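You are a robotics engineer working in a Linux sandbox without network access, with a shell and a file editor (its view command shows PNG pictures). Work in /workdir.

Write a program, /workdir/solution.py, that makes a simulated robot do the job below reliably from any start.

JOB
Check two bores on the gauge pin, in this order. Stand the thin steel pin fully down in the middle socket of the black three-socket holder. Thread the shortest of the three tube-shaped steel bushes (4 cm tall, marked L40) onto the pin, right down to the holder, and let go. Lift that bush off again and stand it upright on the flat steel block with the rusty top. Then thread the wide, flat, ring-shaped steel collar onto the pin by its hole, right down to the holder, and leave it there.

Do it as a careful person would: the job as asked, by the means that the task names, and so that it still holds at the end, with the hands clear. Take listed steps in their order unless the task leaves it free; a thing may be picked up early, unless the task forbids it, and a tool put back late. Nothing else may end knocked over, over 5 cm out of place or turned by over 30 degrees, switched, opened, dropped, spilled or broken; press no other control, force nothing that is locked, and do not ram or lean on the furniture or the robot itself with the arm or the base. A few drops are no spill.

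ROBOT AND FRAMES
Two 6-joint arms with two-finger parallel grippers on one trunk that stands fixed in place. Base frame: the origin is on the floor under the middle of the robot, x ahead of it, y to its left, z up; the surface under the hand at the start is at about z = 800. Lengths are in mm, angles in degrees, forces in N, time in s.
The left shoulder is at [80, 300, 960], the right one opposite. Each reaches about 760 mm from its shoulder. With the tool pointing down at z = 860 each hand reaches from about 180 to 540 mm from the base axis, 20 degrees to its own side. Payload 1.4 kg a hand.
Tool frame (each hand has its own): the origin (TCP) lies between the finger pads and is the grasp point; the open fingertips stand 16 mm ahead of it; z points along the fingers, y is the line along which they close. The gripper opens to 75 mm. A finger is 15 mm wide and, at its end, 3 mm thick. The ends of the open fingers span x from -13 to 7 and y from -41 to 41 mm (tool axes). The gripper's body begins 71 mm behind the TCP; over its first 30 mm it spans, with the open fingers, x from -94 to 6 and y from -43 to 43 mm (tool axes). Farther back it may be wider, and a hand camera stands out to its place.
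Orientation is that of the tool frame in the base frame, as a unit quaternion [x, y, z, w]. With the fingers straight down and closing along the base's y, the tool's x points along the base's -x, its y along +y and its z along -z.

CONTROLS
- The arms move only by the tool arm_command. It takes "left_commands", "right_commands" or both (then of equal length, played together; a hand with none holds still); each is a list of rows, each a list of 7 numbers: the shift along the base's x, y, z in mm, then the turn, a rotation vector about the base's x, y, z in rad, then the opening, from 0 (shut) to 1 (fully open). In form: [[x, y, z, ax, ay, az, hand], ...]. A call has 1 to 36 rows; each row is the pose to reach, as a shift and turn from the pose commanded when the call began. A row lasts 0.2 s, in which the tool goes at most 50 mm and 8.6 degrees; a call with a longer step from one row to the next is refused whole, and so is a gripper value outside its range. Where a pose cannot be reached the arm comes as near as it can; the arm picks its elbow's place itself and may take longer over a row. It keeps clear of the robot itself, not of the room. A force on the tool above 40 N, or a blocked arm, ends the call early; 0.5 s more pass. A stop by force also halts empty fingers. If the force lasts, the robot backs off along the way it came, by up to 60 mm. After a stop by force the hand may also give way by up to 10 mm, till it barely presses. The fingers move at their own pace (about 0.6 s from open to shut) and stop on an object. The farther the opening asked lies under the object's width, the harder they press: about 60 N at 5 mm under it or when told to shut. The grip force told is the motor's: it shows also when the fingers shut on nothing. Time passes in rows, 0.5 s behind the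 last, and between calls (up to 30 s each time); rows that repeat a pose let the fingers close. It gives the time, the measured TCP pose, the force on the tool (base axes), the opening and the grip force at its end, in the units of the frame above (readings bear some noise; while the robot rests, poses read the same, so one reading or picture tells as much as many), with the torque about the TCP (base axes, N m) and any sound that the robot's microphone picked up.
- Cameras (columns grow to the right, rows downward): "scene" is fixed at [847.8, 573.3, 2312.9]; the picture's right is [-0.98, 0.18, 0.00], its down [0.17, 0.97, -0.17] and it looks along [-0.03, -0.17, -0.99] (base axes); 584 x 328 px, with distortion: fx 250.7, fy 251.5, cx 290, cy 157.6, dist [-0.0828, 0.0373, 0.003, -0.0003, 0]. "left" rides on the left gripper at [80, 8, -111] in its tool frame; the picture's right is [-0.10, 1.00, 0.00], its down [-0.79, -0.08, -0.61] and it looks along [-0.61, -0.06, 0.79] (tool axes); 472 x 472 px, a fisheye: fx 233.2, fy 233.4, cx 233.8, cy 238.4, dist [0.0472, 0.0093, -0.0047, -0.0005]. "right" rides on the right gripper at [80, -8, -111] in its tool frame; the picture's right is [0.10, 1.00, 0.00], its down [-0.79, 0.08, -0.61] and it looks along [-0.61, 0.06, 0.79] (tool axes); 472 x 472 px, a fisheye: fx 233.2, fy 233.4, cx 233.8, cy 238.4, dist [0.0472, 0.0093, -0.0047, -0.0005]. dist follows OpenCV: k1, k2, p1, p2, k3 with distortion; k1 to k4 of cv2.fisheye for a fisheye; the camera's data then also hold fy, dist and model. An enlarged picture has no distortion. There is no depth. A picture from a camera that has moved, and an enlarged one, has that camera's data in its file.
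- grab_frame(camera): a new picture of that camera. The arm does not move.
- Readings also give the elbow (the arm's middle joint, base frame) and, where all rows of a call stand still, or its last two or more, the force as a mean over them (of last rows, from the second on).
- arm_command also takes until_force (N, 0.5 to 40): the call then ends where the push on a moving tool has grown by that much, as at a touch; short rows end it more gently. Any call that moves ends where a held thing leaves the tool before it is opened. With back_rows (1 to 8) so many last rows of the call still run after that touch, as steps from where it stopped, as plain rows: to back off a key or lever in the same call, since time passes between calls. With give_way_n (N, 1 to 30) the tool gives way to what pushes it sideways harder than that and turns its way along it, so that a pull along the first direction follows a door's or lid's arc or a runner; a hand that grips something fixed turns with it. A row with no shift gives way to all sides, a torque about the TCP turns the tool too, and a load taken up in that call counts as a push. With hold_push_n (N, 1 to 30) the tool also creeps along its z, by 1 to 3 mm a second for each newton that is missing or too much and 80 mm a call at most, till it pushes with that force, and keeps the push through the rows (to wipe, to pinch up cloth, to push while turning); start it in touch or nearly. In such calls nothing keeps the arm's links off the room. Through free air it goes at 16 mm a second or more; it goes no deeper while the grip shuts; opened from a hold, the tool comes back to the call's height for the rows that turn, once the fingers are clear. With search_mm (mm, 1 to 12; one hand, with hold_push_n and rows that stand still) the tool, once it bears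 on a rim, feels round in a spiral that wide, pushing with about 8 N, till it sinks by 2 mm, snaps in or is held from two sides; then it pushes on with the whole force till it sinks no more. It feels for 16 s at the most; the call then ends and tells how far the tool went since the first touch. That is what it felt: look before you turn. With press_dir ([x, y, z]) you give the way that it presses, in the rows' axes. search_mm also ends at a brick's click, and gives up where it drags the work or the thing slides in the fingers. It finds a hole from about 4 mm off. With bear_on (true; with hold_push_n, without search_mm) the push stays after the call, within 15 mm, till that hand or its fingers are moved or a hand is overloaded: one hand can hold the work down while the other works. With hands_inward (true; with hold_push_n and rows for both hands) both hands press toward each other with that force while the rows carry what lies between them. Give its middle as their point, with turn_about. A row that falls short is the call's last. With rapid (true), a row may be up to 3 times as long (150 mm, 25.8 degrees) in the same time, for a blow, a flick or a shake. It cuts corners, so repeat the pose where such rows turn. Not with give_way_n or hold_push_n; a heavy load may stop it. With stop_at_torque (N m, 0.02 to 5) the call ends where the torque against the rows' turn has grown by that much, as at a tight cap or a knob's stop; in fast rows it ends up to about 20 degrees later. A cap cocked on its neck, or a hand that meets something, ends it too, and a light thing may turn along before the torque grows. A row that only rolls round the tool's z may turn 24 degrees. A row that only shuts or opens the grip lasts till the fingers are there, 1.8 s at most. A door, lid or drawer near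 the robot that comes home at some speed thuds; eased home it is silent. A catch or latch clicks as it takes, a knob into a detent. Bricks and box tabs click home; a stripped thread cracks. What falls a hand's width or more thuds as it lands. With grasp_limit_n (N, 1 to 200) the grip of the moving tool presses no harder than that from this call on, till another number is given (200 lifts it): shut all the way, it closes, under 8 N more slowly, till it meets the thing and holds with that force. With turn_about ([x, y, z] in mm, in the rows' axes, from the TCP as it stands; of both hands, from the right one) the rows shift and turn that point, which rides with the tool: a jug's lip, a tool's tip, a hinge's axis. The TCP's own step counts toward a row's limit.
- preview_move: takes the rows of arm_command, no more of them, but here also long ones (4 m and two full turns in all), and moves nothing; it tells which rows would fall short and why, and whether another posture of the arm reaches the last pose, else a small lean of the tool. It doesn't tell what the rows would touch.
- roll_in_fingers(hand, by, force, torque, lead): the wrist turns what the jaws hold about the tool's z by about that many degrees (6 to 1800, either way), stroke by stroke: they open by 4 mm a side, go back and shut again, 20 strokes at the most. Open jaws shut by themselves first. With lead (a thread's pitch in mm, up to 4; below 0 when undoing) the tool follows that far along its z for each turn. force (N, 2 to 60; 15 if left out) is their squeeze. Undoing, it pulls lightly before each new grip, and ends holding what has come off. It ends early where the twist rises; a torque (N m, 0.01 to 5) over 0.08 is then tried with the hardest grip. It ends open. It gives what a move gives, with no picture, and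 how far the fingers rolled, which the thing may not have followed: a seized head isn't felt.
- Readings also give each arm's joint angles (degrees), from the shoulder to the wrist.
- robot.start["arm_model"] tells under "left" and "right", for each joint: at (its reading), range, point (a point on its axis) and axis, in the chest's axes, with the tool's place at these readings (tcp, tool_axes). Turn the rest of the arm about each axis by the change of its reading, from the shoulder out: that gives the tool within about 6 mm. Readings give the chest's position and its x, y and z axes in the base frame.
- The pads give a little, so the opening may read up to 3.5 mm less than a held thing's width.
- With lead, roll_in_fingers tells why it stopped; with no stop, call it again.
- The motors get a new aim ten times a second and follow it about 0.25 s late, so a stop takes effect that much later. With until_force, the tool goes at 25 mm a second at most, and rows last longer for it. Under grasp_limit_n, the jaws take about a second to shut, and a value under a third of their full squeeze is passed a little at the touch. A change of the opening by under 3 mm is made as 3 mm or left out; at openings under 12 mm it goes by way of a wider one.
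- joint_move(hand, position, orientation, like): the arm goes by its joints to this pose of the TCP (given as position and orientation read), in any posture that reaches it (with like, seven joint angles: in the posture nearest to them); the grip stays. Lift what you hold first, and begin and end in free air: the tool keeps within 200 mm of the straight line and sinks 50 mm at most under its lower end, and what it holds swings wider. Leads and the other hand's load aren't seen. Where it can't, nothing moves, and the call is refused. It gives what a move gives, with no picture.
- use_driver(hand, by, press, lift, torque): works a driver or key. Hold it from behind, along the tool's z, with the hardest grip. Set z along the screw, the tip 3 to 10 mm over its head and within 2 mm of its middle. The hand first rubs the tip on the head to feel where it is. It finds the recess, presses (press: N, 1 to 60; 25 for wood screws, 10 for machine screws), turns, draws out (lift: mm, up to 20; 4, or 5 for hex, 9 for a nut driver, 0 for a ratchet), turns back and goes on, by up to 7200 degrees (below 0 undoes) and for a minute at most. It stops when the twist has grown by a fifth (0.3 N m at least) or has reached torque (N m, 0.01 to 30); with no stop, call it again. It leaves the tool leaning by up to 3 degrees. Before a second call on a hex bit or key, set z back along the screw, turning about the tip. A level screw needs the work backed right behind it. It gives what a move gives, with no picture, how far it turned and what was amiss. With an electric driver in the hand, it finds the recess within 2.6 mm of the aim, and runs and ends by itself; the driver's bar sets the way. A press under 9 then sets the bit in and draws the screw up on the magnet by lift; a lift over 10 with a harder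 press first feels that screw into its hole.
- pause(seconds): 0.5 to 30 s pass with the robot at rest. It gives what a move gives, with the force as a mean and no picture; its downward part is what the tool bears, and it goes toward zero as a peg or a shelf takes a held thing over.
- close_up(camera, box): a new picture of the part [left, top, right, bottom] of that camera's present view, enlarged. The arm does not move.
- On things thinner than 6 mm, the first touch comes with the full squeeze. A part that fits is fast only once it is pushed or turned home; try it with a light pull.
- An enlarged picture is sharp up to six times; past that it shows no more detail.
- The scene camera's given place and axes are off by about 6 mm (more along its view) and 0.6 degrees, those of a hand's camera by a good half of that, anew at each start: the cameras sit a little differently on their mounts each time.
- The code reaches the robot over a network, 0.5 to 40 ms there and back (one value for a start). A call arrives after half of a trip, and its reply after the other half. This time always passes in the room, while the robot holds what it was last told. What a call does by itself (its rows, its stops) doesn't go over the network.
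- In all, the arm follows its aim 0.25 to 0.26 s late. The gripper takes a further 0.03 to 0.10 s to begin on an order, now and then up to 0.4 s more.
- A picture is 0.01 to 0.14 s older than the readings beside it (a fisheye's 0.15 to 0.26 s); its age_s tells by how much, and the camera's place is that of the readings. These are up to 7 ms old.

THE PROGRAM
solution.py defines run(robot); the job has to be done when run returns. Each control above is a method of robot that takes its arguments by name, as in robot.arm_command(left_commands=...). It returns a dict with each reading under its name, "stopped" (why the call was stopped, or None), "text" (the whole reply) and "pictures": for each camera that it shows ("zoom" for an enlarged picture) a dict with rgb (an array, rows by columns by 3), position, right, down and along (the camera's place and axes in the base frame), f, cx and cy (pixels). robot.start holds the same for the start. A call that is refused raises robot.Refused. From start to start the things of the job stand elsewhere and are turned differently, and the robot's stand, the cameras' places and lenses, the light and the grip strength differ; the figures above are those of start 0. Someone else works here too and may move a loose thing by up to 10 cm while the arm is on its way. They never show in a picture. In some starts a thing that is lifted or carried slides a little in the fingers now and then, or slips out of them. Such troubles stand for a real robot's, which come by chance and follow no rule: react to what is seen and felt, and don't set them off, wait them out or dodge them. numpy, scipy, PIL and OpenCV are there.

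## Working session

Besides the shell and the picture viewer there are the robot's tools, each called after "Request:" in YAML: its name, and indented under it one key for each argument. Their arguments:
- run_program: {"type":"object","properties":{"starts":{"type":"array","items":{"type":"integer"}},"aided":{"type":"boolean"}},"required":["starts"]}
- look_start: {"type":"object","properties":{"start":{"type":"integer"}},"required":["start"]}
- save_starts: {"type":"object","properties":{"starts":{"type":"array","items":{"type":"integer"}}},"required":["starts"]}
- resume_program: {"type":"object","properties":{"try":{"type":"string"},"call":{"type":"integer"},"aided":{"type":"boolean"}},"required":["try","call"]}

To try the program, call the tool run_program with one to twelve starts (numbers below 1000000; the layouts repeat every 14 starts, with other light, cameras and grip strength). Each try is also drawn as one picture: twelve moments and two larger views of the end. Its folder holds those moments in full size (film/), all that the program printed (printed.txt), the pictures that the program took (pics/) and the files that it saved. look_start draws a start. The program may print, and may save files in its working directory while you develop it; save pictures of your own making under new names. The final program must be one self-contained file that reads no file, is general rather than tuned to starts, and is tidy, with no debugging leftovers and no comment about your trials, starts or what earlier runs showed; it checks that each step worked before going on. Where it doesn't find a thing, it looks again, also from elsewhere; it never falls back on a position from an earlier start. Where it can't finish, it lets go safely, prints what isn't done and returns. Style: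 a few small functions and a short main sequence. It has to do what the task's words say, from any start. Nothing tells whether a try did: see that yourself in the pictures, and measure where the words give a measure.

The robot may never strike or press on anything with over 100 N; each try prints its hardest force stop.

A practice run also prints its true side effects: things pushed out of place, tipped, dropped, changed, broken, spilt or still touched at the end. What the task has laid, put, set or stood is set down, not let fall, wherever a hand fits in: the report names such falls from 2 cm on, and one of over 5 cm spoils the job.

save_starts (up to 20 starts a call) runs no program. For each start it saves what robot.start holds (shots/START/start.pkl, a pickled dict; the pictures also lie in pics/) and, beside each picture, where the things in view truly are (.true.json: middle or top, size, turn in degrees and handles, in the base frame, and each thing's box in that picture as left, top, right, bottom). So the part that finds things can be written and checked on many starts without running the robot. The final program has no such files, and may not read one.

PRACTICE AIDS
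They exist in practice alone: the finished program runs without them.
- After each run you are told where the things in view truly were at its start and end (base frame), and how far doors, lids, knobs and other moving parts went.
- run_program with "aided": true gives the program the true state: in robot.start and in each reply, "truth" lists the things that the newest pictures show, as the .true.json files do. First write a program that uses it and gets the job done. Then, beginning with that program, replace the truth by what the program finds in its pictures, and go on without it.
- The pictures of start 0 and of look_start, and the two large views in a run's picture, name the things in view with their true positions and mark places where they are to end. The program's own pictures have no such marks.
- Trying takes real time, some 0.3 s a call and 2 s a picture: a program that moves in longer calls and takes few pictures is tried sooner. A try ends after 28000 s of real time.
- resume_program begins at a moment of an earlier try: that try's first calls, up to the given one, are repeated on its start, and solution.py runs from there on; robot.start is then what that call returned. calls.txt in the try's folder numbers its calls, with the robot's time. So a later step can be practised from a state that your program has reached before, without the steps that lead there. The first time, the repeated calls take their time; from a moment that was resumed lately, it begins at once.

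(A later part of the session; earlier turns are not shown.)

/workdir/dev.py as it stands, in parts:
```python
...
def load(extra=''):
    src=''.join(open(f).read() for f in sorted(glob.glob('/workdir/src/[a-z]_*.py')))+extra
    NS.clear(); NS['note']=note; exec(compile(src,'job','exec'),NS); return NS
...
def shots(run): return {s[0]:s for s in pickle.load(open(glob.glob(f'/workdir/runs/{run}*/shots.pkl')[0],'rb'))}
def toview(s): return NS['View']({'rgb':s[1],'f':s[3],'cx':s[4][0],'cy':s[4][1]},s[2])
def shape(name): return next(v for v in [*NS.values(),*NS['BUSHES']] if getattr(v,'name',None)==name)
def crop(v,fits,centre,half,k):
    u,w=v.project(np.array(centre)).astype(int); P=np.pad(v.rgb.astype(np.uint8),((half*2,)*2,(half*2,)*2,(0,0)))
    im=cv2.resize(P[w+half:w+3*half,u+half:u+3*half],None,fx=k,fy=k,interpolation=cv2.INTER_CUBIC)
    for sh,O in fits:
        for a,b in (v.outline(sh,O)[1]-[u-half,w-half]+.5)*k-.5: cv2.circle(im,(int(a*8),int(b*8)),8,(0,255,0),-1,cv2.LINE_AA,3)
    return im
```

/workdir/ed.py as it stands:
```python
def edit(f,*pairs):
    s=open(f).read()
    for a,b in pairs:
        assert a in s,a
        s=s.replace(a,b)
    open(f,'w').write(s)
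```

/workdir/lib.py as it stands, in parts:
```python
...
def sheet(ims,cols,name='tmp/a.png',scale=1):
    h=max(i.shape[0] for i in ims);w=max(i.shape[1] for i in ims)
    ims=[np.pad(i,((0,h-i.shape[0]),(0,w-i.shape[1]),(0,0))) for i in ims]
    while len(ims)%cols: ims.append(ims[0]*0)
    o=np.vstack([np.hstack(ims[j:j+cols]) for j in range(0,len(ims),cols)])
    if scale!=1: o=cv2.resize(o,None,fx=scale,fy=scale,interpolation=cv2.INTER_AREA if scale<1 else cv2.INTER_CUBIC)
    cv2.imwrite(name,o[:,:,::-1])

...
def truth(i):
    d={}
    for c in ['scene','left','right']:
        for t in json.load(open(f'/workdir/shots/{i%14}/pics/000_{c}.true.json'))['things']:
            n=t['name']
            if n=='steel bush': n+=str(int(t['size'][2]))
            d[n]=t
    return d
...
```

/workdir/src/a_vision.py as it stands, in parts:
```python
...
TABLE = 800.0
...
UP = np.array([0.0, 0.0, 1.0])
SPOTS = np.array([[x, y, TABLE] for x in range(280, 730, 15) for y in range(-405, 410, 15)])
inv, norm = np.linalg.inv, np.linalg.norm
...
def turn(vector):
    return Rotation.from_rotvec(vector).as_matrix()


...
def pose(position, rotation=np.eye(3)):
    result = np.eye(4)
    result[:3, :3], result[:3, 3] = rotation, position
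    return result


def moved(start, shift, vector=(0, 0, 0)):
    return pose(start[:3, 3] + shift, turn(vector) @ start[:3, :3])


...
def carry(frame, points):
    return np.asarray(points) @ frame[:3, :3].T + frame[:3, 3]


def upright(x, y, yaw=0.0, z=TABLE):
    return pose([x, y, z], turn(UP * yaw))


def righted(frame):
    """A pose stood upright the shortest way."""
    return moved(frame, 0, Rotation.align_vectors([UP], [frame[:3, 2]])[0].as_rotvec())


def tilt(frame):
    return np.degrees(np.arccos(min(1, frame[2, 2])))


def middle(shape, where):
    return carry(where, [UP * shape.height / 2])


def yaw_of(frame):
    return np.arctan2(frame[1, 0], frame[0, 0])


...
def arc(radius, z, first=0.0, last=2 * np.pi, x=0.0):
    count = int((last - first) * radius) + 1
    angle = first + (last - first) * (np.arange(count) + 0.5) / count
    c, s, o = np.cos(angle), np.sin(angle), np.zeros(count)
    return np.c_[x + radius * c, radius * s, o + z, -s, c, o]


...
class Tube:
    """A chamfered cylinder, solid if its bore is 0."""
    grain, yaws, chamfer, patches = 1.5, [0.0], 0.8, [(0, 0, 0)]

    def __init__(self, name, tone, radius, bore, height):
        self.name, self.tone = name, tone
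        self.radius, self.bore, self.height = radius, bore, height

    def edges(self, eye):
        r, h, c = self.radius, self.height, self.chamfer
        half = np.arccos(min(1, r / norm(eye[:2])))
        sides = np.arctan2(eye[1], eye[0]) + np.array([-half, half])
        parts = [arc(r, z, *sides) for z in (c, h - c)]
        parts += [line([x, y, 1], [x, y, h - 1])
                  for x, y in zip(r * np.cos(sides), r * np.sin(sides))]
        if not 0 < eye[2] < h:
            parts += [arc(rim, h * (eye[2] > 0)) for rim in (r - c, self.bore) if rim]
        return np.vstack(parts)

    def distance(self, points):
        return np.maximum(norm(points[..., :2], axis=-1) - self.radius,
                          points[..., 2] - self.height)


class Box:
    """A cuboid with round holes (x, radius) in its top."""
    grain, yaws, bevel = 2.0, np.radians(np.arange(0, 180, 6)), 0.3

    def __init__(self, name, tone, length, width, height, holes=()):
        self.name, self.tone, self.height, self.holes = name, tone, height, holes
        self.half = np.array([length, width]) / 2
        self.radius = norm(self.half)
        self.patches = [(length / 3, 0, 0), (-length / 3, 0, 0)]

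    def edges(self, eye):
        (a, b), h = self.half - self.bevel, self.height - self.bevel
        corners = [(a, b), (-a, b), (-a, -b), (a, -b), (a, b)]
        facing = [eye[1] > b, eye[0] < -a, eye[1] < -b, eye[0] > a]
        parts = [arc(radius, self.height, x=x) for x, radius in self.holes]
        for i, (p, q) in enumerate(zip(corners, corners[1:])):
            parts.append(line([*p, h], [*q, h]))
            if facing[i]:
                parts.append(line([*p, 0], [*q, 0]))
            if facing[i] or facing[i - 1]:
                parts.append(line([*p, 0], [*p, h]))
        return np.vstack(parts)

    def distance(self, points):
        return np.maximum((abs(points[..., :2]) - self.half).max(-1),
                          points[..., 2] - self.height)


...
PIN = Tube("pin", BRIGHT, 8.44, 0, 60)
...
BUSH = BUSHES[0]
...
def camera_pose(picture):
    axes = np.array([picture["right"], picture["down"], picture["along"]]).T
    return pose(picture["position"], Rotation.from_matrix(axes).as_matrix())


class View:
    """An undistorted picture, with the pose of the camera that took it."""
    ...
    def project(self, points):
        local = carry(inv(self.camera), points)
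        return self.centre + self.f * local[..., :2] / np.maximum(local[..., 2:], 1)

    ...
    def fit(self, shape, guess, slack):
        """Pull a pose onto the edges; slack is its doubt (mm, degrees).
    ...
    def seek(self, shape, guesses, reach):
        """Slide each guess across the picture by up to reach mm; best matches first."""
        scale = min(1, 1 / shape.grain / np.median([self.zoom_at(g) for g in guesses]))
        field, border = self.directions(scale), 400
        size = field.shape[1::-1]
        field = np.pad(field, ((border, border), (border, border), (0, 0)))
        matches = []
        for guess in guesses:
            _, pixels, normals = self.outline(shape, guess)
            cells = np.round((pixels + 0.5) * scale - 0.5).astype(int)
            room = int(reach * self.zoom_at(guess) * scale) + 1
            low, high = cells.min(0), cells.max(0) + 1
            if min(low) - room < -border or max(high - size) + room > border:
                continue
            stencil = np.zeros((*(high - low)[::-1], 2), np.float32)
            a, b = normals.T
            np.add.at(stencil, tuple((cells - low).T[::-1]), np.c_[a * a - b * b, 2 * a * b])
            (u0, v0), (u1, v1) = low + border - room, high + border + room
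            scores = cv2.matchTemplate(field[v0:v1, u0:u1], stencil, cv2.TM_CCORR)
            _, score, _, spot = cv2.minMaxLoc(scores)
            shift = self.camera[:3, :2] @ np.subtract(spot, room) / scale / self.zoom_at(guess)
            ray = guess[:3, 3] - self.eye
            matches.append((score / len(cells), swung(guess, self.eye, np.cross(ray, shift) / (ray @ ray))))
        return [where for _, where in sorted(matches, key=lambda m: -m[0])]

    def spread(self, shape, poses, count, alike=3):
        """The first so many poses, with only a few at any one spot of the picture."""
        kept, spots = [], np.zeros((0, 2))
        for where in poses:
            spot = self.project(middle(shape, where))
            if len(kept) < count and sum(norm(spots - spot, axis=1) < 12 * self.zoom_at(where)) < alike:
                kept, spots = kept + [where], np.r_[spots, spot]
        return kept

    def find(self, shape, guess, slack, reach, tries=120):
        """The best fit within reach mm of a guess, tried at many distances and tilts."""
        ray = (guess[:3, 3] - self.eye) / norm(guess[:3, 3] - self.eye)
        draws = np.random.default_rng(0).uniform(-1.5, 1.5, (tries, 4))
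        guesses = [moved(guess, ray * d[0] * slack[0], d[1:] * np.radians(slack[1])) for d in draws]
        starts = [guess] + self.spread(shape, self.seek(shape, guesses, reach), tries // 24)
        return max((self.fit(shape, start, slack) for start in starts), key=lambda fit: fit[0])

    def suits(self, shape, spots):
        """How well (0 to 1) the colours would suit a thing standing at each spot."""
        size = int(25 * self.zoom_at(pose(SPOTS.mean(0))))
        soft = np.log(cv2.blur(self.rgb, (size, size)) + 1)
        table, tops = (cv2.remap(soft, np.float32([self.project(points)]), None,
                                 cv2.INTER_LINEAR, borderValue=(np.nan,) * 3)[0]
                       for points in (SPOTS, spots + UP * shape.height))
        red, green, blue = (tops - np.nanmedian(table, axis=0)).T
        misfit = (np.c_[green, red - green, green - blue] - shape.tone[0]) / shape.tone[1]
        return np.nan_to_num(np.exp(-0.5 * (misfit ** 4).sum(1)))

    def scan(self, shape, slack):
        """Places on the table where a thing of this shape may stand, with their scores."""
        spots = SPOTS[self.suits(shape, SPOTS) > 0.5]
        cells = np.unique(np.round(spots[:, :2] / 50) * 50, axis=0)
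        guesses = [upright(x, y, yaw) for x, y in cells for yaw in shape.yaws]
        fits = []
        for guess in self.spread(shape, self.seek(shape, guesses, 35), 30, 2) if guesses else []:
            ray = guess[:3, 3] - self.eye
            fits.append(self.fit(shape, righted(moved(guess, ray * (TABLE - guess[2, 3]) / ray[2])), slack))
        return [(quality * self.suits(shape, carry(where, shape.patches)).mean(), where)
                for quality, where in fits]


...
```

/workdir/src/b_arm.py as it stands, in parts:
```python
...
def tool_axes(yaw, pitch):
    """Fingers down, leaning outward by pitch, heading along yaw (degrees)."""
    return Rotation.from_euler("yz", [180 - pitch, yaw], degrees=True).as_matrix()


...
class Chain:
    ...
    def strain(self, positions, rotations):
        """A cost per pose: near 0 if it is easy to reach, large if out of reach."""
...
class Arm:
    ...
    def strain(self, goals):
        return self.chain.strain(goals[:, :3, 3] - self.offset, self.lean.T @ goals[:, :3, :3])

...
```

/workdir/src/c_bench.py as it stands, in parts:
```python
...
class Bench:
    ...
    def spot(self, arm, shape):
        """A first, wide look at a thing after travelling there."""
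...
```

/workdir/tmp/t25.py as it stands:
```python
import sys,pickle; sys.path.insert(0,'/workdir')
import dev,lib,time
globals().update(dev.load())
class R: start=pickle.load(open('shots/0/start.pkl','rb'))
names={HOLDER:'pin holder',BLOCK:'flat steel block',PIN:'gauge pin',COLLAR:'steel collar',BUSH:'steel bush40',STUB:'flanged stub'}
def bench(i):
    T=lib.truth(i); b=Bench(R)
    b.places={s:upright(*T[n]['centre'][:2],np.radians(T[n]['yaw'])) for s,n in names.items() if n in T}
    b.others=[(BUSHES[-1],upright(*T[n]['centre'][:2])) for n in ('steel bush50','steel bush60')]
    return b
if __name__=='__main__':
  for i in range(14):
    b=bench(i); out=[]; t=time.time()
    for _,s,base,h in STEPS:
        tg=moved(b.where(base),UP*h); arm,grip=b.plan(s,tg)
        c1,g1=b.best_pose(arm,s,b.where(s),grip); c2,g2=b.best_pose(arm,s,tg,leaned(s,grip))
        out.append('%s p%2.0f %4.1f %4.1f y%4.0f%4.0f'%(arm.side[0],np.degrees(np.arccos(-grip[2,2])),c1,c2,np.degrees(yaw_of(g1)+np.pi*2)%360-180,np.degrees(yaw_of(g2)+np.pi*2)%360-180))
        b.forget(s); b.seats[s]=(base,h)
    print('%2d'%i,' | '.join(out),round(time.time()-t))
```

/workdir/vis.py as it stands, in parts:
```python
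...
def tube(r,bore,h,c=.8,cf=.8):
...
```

```bash
cd /workdir; cat runs/017*46*/notes.txt | cut -c1-200 | tail -32; ls runs/017*46* | head -80; cat runs/017*46*/printed.txt
```

```text
[53 63s] dip [ 2.24  0.45 -1.15] [ 4.  -2.1  3.4] [-6.74  5.54 -4.94]
[55 64s] look [0.78] d[-1.4  1.5 -0.3] r[ 0.1 -0.1 -0.1]
[55 64s] dip [ 1.07  0.38 -3.32] [ 4.1 -3.5  2.4] [-7.31  6.18 -3.14]
[57 67s] look [0.77] d[-6.2  6.   1.3] r[0.  1.2 0.2]
[57 67s] sink [  0.11  -0.26 -11.38] [-0.36 -0.73] [-8.1  6.7 -1.5] [-2.32  0.56  0.49]
[59 68s] look [0.76] d[-0.1 -0.5 -1.1] r[-0.5 -0.  -0.1]
[59 68s] sink [  0.04  -0.55 -13.62] [ 0.02 -0.48] [ 2.5 -2.7  0.3] [-2.25  1.11 -0.2 ]
[61 70s] look [0.77] d[ 0.2 -0.5  1.3] r[ 0.1 -0.3  0. ]
[61 70s] sink [  0.12  -0.6  -19.03] [ 0.32 -0.02] [ 0.5 -1.  -0.2] [-2.47  1.65 -2.1 ]
[63 72s] look [0.77] d[-0.1 -0.2 -0.2] r[0.2 0.  0. ]
[63 72s] sink [  0.06  -0.44 -24.8 ] [0.19 0.17] [ 1.1 -1.1  1.1] [-2.36  1.66 -2.08]
[67 75s] seat pin 0.82 0.59 d[ 6.8 -8.2 -3.9] r[-6.3 -5.5  0.7]
[75 80s] survey {'block': [550.0, 25.0], 'bush L40': [422.0, -189.0], 'collar': [374.0, -94.0], 'holder': [365.0, 30.0], "stub's flange": [554.0, 196.0]} [[590.0, -207.0], [555.0, -289.0]]
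[75 80s] plan bush L40 right 1.40 pitch 5.00
[77 97s] spot bush L40 0.57 [0.58 0.56] d[-14.2   2.8   0.6] r[1.1 0.9 9.6]
[77 97s] TROUBLE the bush L40 is not where it was
[87 104s] survey {'collar': [374.0, -93.0], 'block': [552.0, 33.0], 'holder': [365.0, 30.0], 'bush L40': [590.0, -208.0], "stub's flange": [554.0, 196.0]} [[555.0, -290.0], [422.0, -188.0]]
[87 104s] plan bush L40 right 2.80 pitch 25.00
[89 123s] spot bush L40 0.69 [0.69 0.65] d[-12.1   6.8   9.1] r[1.2 0.6 0.7]
[89 123s] TROUBLE the bush L40 is not where it was
[99 131s] survey {'block': [550.0, 25.0], 'collar': [374.0, -94.0], 'holder': [365.0, 30.0], 'bush L40': [422.0, -188.0], "stub's flange": [554.0, 196.0]} [[555.0, -290.0], [590.0, -208.0]]
[99 131s] plan bush L40 right 1.40 pitch 5.00
[101 146s] spot bush L40 0.59 [0.58 0.51] d[-15.5   2.2   0.2] r[ 0.8  0.9 -4.1]
[106 152s] look [0.82] d[ 0.9  0.3 -0.9] r[ 0.5 -0.2  2.9]
[111 156s] look [0.83] d[ 0.6 -1.7 -0.5] r[-0.1  0.1  2.6]
[111 156s] grasp error [-0.52  1.58  0.42]
[112 158s] width 39.2
[113 161s] TROUBLE the right arm was stopped: stopped in row 9 (right hand): the held thing left the tool; the commanded pose is now the measured one
[123 166s] survey {'collar': [374.0, -94.0], 'block': [553.0, 33.0], 'holder': [365.0, 30.0], 'bush L40': [555.0, -289.0], "stub's flange": [554.0, 196.0]} [[590.0, -207.0]]
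[123 166s] plan bush L40 right 1.90 pitch 10.00
[125 184s] spot bush L40 0.75 [0.78 0.79] d[-2.5  5.9 19.8] r[ 0.   0.1 -3.8]
[125 184s] TROUBLE the bush L40 is not where it was
calls.txt
film
film.png
log.pkl
notes.txt
pics
printed.txt
shots.pkl
solution.py
v012.jpg
v014.jpg
v019.jpg
v024.jpg
v027.jpg
v029.jpg
v030.jpg
v031.jpg
v033.jpg
v035.jpg
v037.jpg
v039.jpg
v041.jpg
v043.jpg
v045.jpg
v047.jpg
v049.jpg
v051.jpg
v053.jpg
v055.jpg
v057.jpg
v059.jpg
v061.jpg
v063.jpg
v067.jpg
v075.jpg
v077.jpg
v087.jpg
v089.jpg
v099.jpg
v101.jpg
v106.jpg
v111.jpg
v123.jpg
v125.jpg
the bush L40 is not where it was
the bush L40 is not where it was
the right arm was stopped: stopped in row 9 (right hand): the held thing left the tool; the commanded pose is now the measured one
the bush L40 is not where it was
Not done: thread the L40 bush onto the pin; stand that bush on the block; thread the collar onto the pin
381 129
```

```bash
cd /workdir; cat > tmp/t30.py <<'E'
import sys; sys.path.insert(0,'/workdir'); sys.path.insert(0,'/workdir/tmp')
from t25 import *
b=bench(0); print(np.degrees(b.arms[0].chain.limits).T)
# strain of lying grasp vs. pitch over heading
for (x,y) in [(330,-100),(420,-190),(520,-100),(600,-200),(620,0),(400,0),(450,-300)]:
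    print(x,y)
    for p in (-35,-28,-20,0,35,45):
        row=[]
        for yaw in range(-90,90,15):
            G=np.array([pose([x,y,z],tool_axes(yaw+k,p)) for k in (0,180) for z in (822,915)])
            c=np.array([a.strain(G).reshape(2,2).max(1).min() for a in b.arms])
            row.append('%3.0f'%min(c.min(),999)+'lr'[c.argmin()])
        print('  p%3d'%p,' '.join(row))
E
python tmp/t30.py; grep -h "left the tool" runs/*/notes.txt runs/*/printed.txt | cut -c1-150; grep -l "left the tool" runs/*/notes.txt runs/*/printed.txt
```

```text
[[-148.  -88.    2.  -88.    2. -118.]
 [ 173.  118.  175.   88.  178.  118.]]
330 -100
  p-35   4r   1r   0r   0r   1r   6r   7l   0l  15l   2l   0l  42l
  p-28   5r   1r   0r   0r   1r   7r   7l   0l  12l   2l   0l  42l
  p-20   6r   1r   0r   0r   1r   7r   9l   0l  11l   3l   0l  12r
  p  0   0r   0r   0r   0r   0r   0r   0r   0r   0r   0r   0r   0r
  p 35   0l   0l   0l   0l   0l   0l   0l   0l   3r   3r   0l   0l
  p 45   0l   0l   0r   0r   0l   0l   0l   0l   6r   4l   0l   0l
420 -190
  p-35   0r   0r   0r   0r  24r 165r  40l 104l 166l 154l  62r   1r
  p-28   0r   0r   0r   0r  30r 164r  52l 120l 165l 154l  66r   1r
  p-20   0r   0r   0r   0r  41r 129r  84l 126l 164l 155r  65r   2r
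  p  0   0r   0r   0r   0r   0r   0r   0r   0r   0r   0r   0r   0r
  p 35   0r   0r   0r   0r   0r   1r   1r   2r   1r   1r   1r   0r
  p 45   0r   1l   0r   0r   1l   2r   3r   4r   3r   3r   1r   0r
520 -100
  p-35   0r  14r  35r   0r  13r 139r 136l  37l  83l 154l 128l  24r
  p-28   0r  14r  29r   0r  13r 135r 132l  81l  93l 152l 132l  25r
  p-20   0r  16r  34r   1r  15r 136r 161l 109l 107l 152l 138l  30r
  p  0  18r  50r  55r  18r  56r 137r 132r 130r 130r 132r 137r  70r
  p 35   1r  30r  26l   1r   0r   0r   0r   0r   0r   0r   0r   0r
  p 45   0r   2l   1l   0r   0r   0r   0r   0r   0r   0r   0r   0r
600 -200
  p-35  94r 116r  69r  11r 131r 253r 241l 237l 299r 181r  53r   2r
  p-28  99r 114r  36r  12r 126r 247r 254l 258l 294r 175r  51r   5r
  p-20 105r 115r  76r  15r 126r 245r 256r 258r 252r 173r  54r  28r
  p  0 118r 103r 102r  90r 125r 131r 134r 135r 133r 128r 122r  97r
  p 35  83r  98r  59r   4r   1r   0r   0r   0r   0r   0r   2r  37r
  p 45  74r 132r  26r   1r   0r   0r   0r   0r   0r   0r   0r   4r
620 0
  p-35  96r 111l 214l 151r  86r 129r 242l 129l  86l 151l 214r 111r
  p-28 113r 130l 210l 158r 107r 147r 237l 147l 107l 158l 210r 130r
  p-20 132r 159l 206r 161r 133r 152r 259l 152l 133l 161l 206l 159r
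  p  0 192r 194r 197r 176r 172r 229r 266r 229l 172l 176l 197l 194l
  p 35 142r 104l  75l  57l  50l  53l  66r  52r  49r  56r  75r 104r
  p 45 102r  54l  20l   4l   2l   3l  13r   3r   2r   4r  20r  53r
400 0
  p-35  38r   0r   0r   5r   0r   4r 102l   4l   0l   5l   0l   0l
  p-28  39r   0r   0r   3r   0r   5r 100l   5l   0l   3l   0l   0l
  p-20  45r   0r   0r   3r   0r   7r 104l   7l   0l   3l   0l   0l
  p  0  15r   6r   2r   3r   2r  12r  18r  12l   2l   3l   2l   6l
  p 35   0r   0r   0l   0l   0r   0l   0r   0l   0l   0r   0r   0l
  p 45   0r   0r   0r   1l   0r   0r   0l   0l   0l   1r   0l   0l
450 -300
  p-35   1r   0r   0r  49r 187r 318r 225l 311l 187r  49r   0r   0r
  p-28   0r   0r   0r  52r 185r 315r 249l 315r 185r  52r   0r   0r
  p-20   0r   0r   1r  61r 188r 314r 278l 314r 188r  61r   1r   0r
  p  0   0r   0r   0r   0r   1r   1r   1r   1r   1r   0r   0r   0r
  p 35   1r   0r   0r   0r   1r   1r   1r   1r   1r   0r   0r   0r
  p 45   5r   0r   0r   1r   2r   3r   3r   3r   2r   1r   0r   0r
[113 161s] TROUBLE the right arm was stopped: stopped in row 9 (right hand): the held thing left the tool; the commanded pose is now the measured one
[114 142s] TROUBLE the right arm was stopped: stopped in row 4 (right hand): the held thing left the tool; the commanded pose is now the measured one
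Trouble: the left arm was stopped: stopped in row 4 (left hand): the held thing left the tool; the commanded pose is now the measured one
the right arm was stopped: stopped in row 9 (right hand): the held thing left the tool; the commanded pose is now the measured one
the right arm was stopped: stopped in row 4 (right hand): the held thing left the tool; the commanded pose is now the measured one
runs/017_start46/notes.txt
runs/020_start48/notes.txt
runs/015_start39/printed.txt
runs/017_start46/printed.txt
runs/020_start48/printed.txt
```

View /workdir/runs/017_start46/v123.jpg

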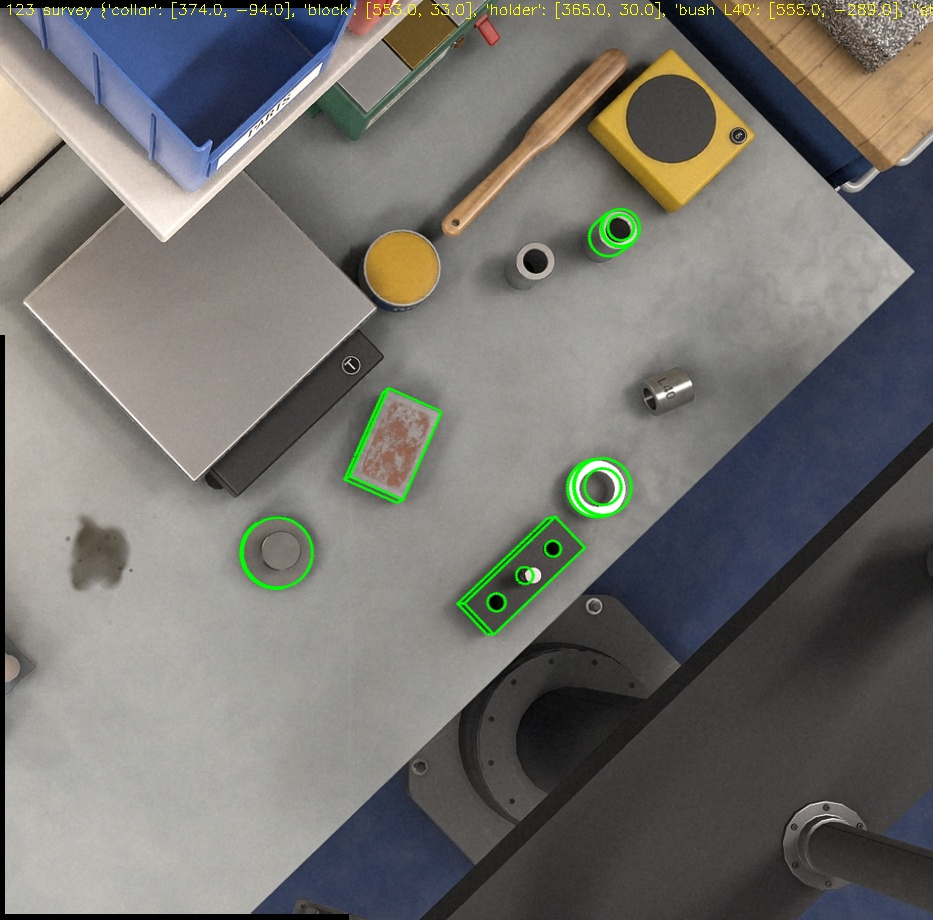

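```bash
cd /workdir; cp -r src tmp/src_v2; grep -h " spot " runs/0{18,19,20}*/notes.txt | cut -c1-110; grep -h " seat " runs/0{18,19,20}*/notes.txt | cut -c1-110; cat tmp/t8.py; cat tmp/t21.py
```

```text
[19 34s] spot pin 0.80 d[  1.9 -13.6   3.6] r[-1.9 -3.2 -6.2]
[35 51s] spot holder 0.95 d[ 1.8 -0.5  2.8] r[-0.1 -0.  -3.8]
[88 112s] spot bush L40 0.72 d[ 4.5 -6.3  5.4] r[ 0.6  1.  -0.4]
[106 132s] spot holder 0.91 d[ 3.7  6.7 -1.4] r[ 0.4 -0.  -0.2]
[143 176s] spot holder 0.85 d[-1.4 -0.3 -1.1] r[-0.6  0.6 -0.4]
[157 192s] spot block 0.94 d[2.8 6.5 2.4] r[ 0.9 -0.2  1. ]
[196 235s] spot collar 0.69 d[-11.6 -13.5   4.1] r[-3.1  0.5 -9.5]
[216 267s] spot collar 0.67 d[-2.2 -0.1  2.6] r[-0.1  0.6 -9. ]
[232 287s] spot holder 0.62 d[17.7 13.8  0.9] r[ 1.6 -7.2  0. ]
[19 35s] spot pin 0.66 d[ -8.7 -28.4  -0.9] r[  0.2   0.6 -11.2]
[43 60s] spot holder 0.90 d[4.2 7.6 1.9] r[ 0.   0.2 -2.3]
[92 118s] spot bush L40 0.67 d[-0.5 -7.7  1.2] r[-1.  -0.4 -6.5]
[109 137s] spot holder 0.86 d[-2.3 -4.9  3. ] r[ 0.1  0.4 -0.9]
[142 186s] spot holder 0.76 d[-0.2 -0.5 -0.4] r[-0.   0.1 -0.1]
[156 202s] spot block 0.80 d[ 1.9 -1.6 -0.4] r[-1.2 -0.2 -0.5]
[199 248s] spot collar 0.68 d[ 1.   3.  -3.7] r[-0.8  0.6 -2.7]
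[215 266s] spot holder 0.76 d[-1.1 -1.5  4.1] r[ 0.8 -0.2  0.3]
[17 34s] spot pin 0.82 d[ 4.5 -5.2 -2.1] r[1.  2.4 6.1]
[29 48s] spot holder 0.92 d[-2.7 -2.   0.6] r[ 0.2 -0.2 -1. ]
[82 110s] spot bush L40 0.73 d[ 1.1 -4.5 -1.8] r[ 0.   2.  -9.4]
[99 129s] spot holder 0.84 d[-3.3 -4.9  1.4] r[-0.7  1.  -1.7]
[138 180s] spot holder 0.80 d[ 6.  -5.  -0.7] r[ 0.1 -0.2 -0. ]
[152 195s] spot block 0.82 d[ 1.   2.  -0.3] r[-0.3  0.1  0.2]
[189 237s] spot collar 0.71 d[ 2.   5.  -1.1] r[ 0.2 -0.2 -5.2]
[208 258s] spot holder 0.71 d[-3.7 -4.3  2.9] r[-0.8 -0.1  0.2]
[21 35s] spot pin 0.78 d[-11.6  -3.8  -7.5] r[0.7 5.9 1.3]
[46 60s] spot holder 0.83 d[-0.   4.8 -2.8] r[ 0.9 -0.3 -1.7]
[101 126s] spot bush L40 0.67 d[-3.1  0.9 -0.5] r[ 1.  -0.2 -0. ]
[131 172s] spot bush L40 0.67 d[-2.6 -0.8  2.5] r[-0.3  0.8  8.4]
[148 191s] spot holder 0.79 d[-2.4 -1.7  2.2] r[-0.1  0.6 -0.5]
[187 235s] spot holder 0.76 d[ 7.4 -2.3  0.2] r[ 0.1 -0.   1.2]
[203 252s] spot block 0.81 d[-0.7 -4.6 -0. ] r[-1.1  0.2 -0.1]
[242 294s] spot collar 0.60 d[ 1.1 -1.1 -3. ] r[-0.4 -0.2 -7.3]
[262 316s] spot holder 0.77 d[-1.7 -0.8  3.5] r[ 0.2 -0.4  0.1]
[281 333s] spot holder 0.77 d[ 0.2 -1.3  0.6] r[-1.  -0.5 -0. ]
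[75 86s] seat pin 0.90 0.71 d[-1.2  0.4  1.1] r[ 0.3  0.2 -0. ]
[130 153s] seat bush L40 0.82 0.68 d[ 0.7 -0.9 -0.2] r[ 0.1 -0.1 -0. ]
[183 214s] seat bush L40 0.81 0.80 d[-0.6 -0.9  0.4] r[ 0.2 -0.   0. ]
[258 309s] seat collar 0.54 0.73 d[ 1.  -0.6 -1.9] r[ 0.6 -0.  -0. ]
[79 92s] seat pin 0.86 0.81 d[-1.2  0.   0.7] r[0.2 1.1 0.3]
[129 156s] seat bush L40 0.75 0.73 d[-0.3 -0.3 -0.2] r[ 0.5 -0.4 -0.1]
[186 226s] seat bush L40 0.66 0.79 d[ 0.1 -0.6  0. ] r[ 0.4  0.1 -0. ]
[235 285s] seat collar 0.61 0.72 d[-2.2 -0.7 -0.8] r[ 0.4  0.  -0. ]
[71 86s] seat pin 0.88 0.87 d[-1.1  0.7  1.4] r[ 0.3 -0.1  0.7]
[127 152s] seat bush L40 0.75 0.71 d[-0.3  0.6 -0.2] r[ 0.4 -0.6  0.5]
[178 218s] seat bush L40 0.71 0.78 d[6.9 0.8 0.6] r[ 0.3 -0.3  0.2]
[236 280s] seat collar 0.61 0.78 d[-2.5 -4.7 -0.9] r[0.2 0.2 0.2]
[86 97s] seat pin 0.83 0.80 d[-0.8  0.   0.3] r[0.3 0.8 0.7]
[172 213s] seat bush L40 0.61 0.70 d[0.2 0.7 0.1] r[ 0.3 -0.2 -0.1]
[227 271s] seat bush L40 0.70 0.70 d[ 1.7 -0.9  0.7] r[0.3 0.3 0. ]
[307 354s] seat collar 0.60 0.64 d[ 1.7 -1.7 -0.4] r[ 0.3  0.2 -0. ]
import sys,time; sys.path.insert(0,'/workdir'); 
import lib,pickle
import dev; globals().update(dev.load())
S=pickle.load(open('tmp/scenes.pkl','rb'))
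names={'holder':'pin holder','block':'flat steel block','pin':'gauge pin','collar':'steel collar','bush L40':'steel bush40','bush L50':'steel bush50','bush L60':'steel bush60',"stub's flange":'flanged stub'}

for s,p in S.items():
    v=View(p,camera_pose(p)); T=lib.truth(s); t=time.time(); o_=''
    for sh in (HOLDER,BLOCK,COLLAR,BUSH,PIN,STUB):
        r=sorted(v.scan(sh,(10,2)),key=lambda f:-f[0])
        def who(o):
            n=min((n for n in T if 'centre' in T[n]),key=lambda n:norm(o[:2,3]-T[n]['centre'][:2])); d=o[:2,3]-T[n]['centre'][:2]
            return (n if norm(d)<45 else '-')
        good=[q for q,o in r if who(o)==names[sh.name]]+[0]; bad=[(q,who(o)) for q,o in r if who(o)!=names[sh.name]]+[(0,'')]
        o_+='| %s %.2f (%.2f %-4s) '%(sh.name[:4],good[0],bad[0][0],bad[0][1][-4:])
    print('%2d'%s,o_,round(time.time()-t,1))
import sys,glob,re; sys.path.insert(0,'/workdir')
import dev,time
from lib import sheet
globals().update(dev.load())
rng=np.random.default_rng(1)
for d in sorted(glob.glob('runs/01[1-9]*')):
    try: S=dev.shots(d[5:]); L=open(d+'/notes.txt').read()
    except: continue
    seen=set()
    for n,name,q in re.findall(r'\[(\d+) \d+s\] spot (\S+(?: L40)?) (\S+)',L):
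        if name in seen: continue
        seen.add(name)
        s=S[int(n)]; v=dev.toview(s); g=s[6][0]; sh=dev.shape(name); out=[]
        for slack,tries in (((10,4),120),((10,6),240),((10,7),480)):
            t=time.time(); qq,w=v.find(sh,g,slack,55,tries); t=time.time()-t
            q2,w2=v.find(sh,w,(4,2),6,48)
            out.append('%.2f>%.2f %.1fs'%(qq,q2,t))
        print(d[5:],n,name,q,*out,(w2[:3,3]-g[:3,3]).round(),np.degrees(turn_between(g,w2)).round(),sep='  ')grep: runs/018*/notes.txt: No such file or directory
grep: runs/019*/notes.txt: No such file or directory
grep: runs/018*/notes.txt: No such file or directory
grep: runs/019*/notes.txt: No such file or directory
```

```bash
cd /workdir; cat > tmp/e1.py <<'E'
import sys; sys.path.insert(0,'/workdir')
from ed import edit
edit('src/a_vision.py',
('''def righted(frame):
    """A pose stood upright the shortest way."""
    return moved(frame, 0, Rotation.align_vectors([UP], [frame[:3, 2]])[0].as_rotvec())


def tilt(frame):
    return np.degrees(np.arccos(min(1, frame[2, 2])))


def middle(shape, where):
    return carry(where, [UP * shape.height / 2])


def yaw_of(frame):
    return np.arctan2(frame[1, 0], frame[0, 0])
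''','''def lying(tube, x, y, yaw):
    """The pose of a tube on its side, with its middle over a point of the table."""
    return upright(x, y, yaw, TABLE + tube.radius) @ pose([-tube.height / 2, 0, 0], turn([0, np.pi / 2, 0]))


def lies(frame):
    return frame[2, 2] < 0.5


def righted(frame, axis=UP):
    """A pose turned the shortest way till its z is along an axis."""
    return moved(frame, 0, Rotation.align_vectors([axis], [frame[:3, 2]])[0].as_rotvec())


def middle(shape, where):
    return carry(where, UP * shape.height / 2)


def yaw_of(frame, axis=0):
    return np.arctan2(frame[1, axis], frame[0, axis])


def settled(shape, frame):
    """The nearest pose in which a thing rests on the table."""
    if lies(frame):
        return lying(shape, *middle(shape, frame)[:2], yaw_of(frame, 2))
    return upright(*frame[:2, 3], yaw_of(frame))
'''),
('''    grain, yaws, chamfer, patches = 1.5, [0.0], 0.8, [(0, 0, 0)]
''','''    grain, chamfer = 1.5, 0.8
'''),
('''        self.radius, self.bore, self.height = radius, bore, height
''','''        self.radius, self.bore, self.height = radius, bore, height
        self.patches = [(0, 0, height)]

    def rests(self, x, y, fallen):
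        """Poses that it may have at a point of the table."""
        yaws = np.radians(np.arange(0, 180, 9)) if fallen else []
        return [upright(x, y)] + [lying(self, x, y, yaw) for yaw in yaws]
'''),
('''                          points[..., 2] - self.height)


class Box''','''                          abs(points[..., 2] - self.height / 2) - self.height / 2)


class Box'''),
('''    grain, yaws, bevel = 2.0, np.radians(np.arange(0, 180, 6)), 0.3
''','''    grain, bevel = 2.0, 0.3
'''),
('''        self.patches = [(length / 3, 0, 0), (-length / 3, 0, 0)]
''','''        self.patches = [(length / 3, 0, height), (-length / 3, 0, height)]

    def rests(self, x, y, fallen):
        return [upright(x, y, yaw) for yaw in np.radians(np.arange(0, 180, 6))]
'''),
('''        parts = [arc(r, z, *sides) for z in (c, h - c)]''','''        parts = [arc(r, z, *sides) for z in (c, h - c)]'''),
('''            spot = self.project(middle(shape, where))
''','''            spot = self.project([middle(shape, where)])
'''),
('''    def suits(self, shape, spots):
        """How well (0 to 1) the colours would suit a thing standing at each spot."""
''','''    def suits(self, shape, patches):
        """How well (0 to 1) the colour at each point would suit a thing's top."""
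'''),
('''for points in (SPOTS, spots + UP * shape.height))''','''for points in (SPOTS, patches))'''),
('''    def scan(self, shape, slack):
        """Places on the table where a thing of this shape may stand, with their scores."""
        spots = SPOTS[self.suits(shape, SPOTS) > 0.5]
''','''    def scan(self, shape, slack, fallen):
        """Places on the table where a thing may stand (or lie, if fallen), with their scores."""
        spots = SPOTS[self.suits(shape, SPOTS + UP * shape.height) > 0.5]
'''),
('''[upright(x, y, yaw) for x, y in cells for yaw in shape.yaws]''','''[where for x, y in cells for where in shape.rests(x, y, fallen)]'''),
('''            ray = guess[:3, 3] - self.eye
            fits.append(self.fit(shape, righted(moved(guess, ray * (TABLE - guess[2, 3]) / ray[2])), slack))
''','''            ray, drop = guess[:3, 3] - self.eye, (settled(shape, guess) - guess)[2, 3]
            fits.append(self.fit(shape, settled(shape, moved(guess, ray * drop / ray[2])), slack))
'''),
)
E
python tmp/e1.py; grep -n "tilt(\|middle(" src/*.py
cat > tmp/t31.py <<'E'
import sys,time,pickle; sys.path.insert(0,'/workdir')
import dev,lib; globals().update(dev.load())
s=dev.shots('017_start46')[123]; v=dev.toview(s)
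for sh in (BUSH,PIN):
    t=time.time(); r=sorted(v.scan(sh,(10,2),True),key=lambda f:-f[0]); print(sh.name,time.time()-t)
    for q,w in r[:10]: print('  %.2f'%q,lies(w),middle(sh,w).round(),np.degrees(yaw_of(w,2)).round())
S=pickle.load(open('tmp/scenes.pkl','rb'))
for i,p in S.items():
    v=View(p,camera_pose(p)); T=lib.truth(i); o=''
    for sh,nm in ((BUSH,'steel bush40'),(PIN,'gauge pin')):
        r=sorted(v.scan(sh,(10,2),True),key=lambda f:-f[0])
        def who(w):
            m=middle(sh,w)[:2]; n=min((n for n in T if 'centre' in T[n]),key=lambda n:norm(m-T[n]['centre'][:2]))
            return n if norm(m-T[n]['centre'][:2])<45 else '-'
        o+=' | %s true %.2f lying:'%(sh.name,max([q for q,w in r if not lies(w) and who(w)==nm]+[0]))+' '.join('%.2f %s'%(q,who(w)[-8:]) for q,w in [x for x in r if lies(x[1])][:2])
    print(i,o)
E
python tmp/t31.py
```

```text
src/a_vision.py:72:def middle(shape, where):
src/a_vision.py:83:        return lying(shape, *middle(shape, frame)[:2], yaw_of(frame, 2))
src/a_vision.py:314:            spot = self.project([middle(shape, where)])
bush L40 5.220288038253784
  0.67 False [ 590. -207.  803.] -71.0
  0.67 False [ 590. -207.  803.] -70.0
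  0.65 False [ 555. -289.  810.] -129.0
  0.65 False [ 555. -289.  810.] -130.0
  0.58 True [644.  -4. 822.] 0.0
  0.58 True [644.  -4. 822.] 0.0
  0.58 True [ 687. -327.  822.] 2.0
  0.55 False [555. 193. 813.] 89.0
  0.55 True [ 691. -358.  819.] 1.0
  0.53 True [686. -34. 819.] -0.0
pin 4.618479013442993
  0.64 True [567. -11. 805.] 23.0
  0.64 True [567. -11. 805.] 23.0
  0.60 False [363.  29. 826.] 105.0
  0.60 False [363.  28. 826.] 104.0
  0.60 True [538.  60. 811.] 20.0
  0.58 True [697. 197. 810.] 0.0
  0.58 True [697. 197. 810.] 0.0
  0.58 True [698. -48. 811.] 0.0
  0.58 True [698. -48. 811.] 0.0
  0.55 True [675. 178. 808.] 90.0
14  | bush L40 true 0.79 lying:0.71 - 0.63 tare key | pin true 0.68 lying:0.55 el block 0.55 el block
16  | bush L40 true 0.73 lying:0.52 - 0.51 el block | pin true 0.72 lying:0.66 - 0.66 -
18  | bush L40 true 0.81 lying:0.76 - 0.73 tare key | pin true 0.77 lying:0.49 el block 0.48 -
19  | bush L40 true 0.78 lying:0.66 tare key 0.66 tare key | pin true 0.71 lying:0.69 el block 0.65 el block
21  | bush L40 true 0.69 lying:0.74 el block 0.73 el block | pin true 0.66 lying:0.72 - 0.71 -
22  | bush L40 true 0.61 lying:0.73 el block 0.73 el block | pin true 0.66 lying:0.73 el block 0.73 el block
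24  | bush L40 true 0.68 lying:0.76 - 0.73 l bush40 | pin true 0.47 lying:0.61 l collar 0.61 l collar
25  | bush L40 true 0.72 lying:0.71 el block 0.69 re brush | pin true 0.65 lying:0.74 - 0.67 el block
26  | bush L40 true 0.78 lying:0.78 - 0.74 - | pin true 0.73 lying:0.70 el block 0.70 -
1  | bush L40 true 0.76 lying:0.66 - 0.61 tare key | pin true 0.71 lying:0.69 el block 0.69 el block
3  | bush L40 true 0.79 lying:0.48 - 0.48 l bush60 | pin true 0.76 lying:0.60 - 0.51 el block
4  | bush L40 true 0.72 lying:0.52 - 0.52 - | pin true 0.73 lying:0.66 - 0.66 -
5  | bush L40 true 0.58 lying:0.72 el block 0.54 - | pin true 0.00 lying:0.80 - 0.80 -
```

```bash
cd /workdir; cat > tmp/t32.py <<'E'
import sys,time,pickle; sys.path.insert(0,'/workdir')
import dev,lib; globals().update(dev.load())
S=dev.shots('017_start46'); v=dev.toview(S[123]); v0=dev.toview(S[12])
d=norm(v.smooth-v0.smooth,axis=2); print(np.median(d),np.percentile(d,[90,99]), v.rgb.mean((0,1)), v0.rgb.mean((0,1)))
best=[]
for yaw in range(0,180,10):
  g=min(SPOTS,key=lambda p:norm(v.project(p+20*UP)-[668,390]))
  q,w=v.find(BUSH,lying(BUSH,g[0],g[1],np.radians(yaw)),(3,2),15); best.append((q,yaw,w)); print(yaw,round(q,2),middle(BUSH,w).round(),np.degrees(yaw_of(w,2)).round())
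q,yaw,w=max(best,key=lambda b:b[0])
lib.sheet([np.dstack([np.clip(d*4,0,255).astype(np.uint8)]*3)[::2,::2],dev.crop(v,[(BUSH,w)],middle(BUSH,w),46,5),dev.crop(v,[],middle(BUSH,w),46,5)],3)
E
python tmp/t32.py
```

```text
2.8322296 [ 7.23 47.34] [115.4  112.49 110.71] [115.21 112.24 110.32]
0 0.37 [ 407. -200.  814.] -8.0
10 0.21 [ 400. -209.  819.] 11.0
20 0.22 [ 409. -218.  815.] 17.0
30 0.24 [ 395. -211.  818.] 30.0
40 0.32 [ 393. -208.  821.] 38.0
50 0.38 [ 395. -208.  823.] 54.0
60 0.45 [ 400. -213.  821.] 63.0
70 0.53 [ 398. -215.  815.] 70.0
80 0.51 [ 398. -215.  815.] 72.0
90 0.34 [ 407. -215.  816.] 88.0
100 0.28 [ 399. -214.  822.] 101.0
110 0.29 [ 402. -212.  826.] 111.0
120 0.25 [ 401. -228.  824.] 121.0
130 0.28 [ 407. -224.  824.] 133.0
140 0.32 [ 398. -221.  820.] 146.0
150 0.68 [ 399. -211.  820.] 158.0
160 0.55 [ 399. -210.  820.] 160.0
170 0.45 [ 397. -216.  823.] 164.0
```

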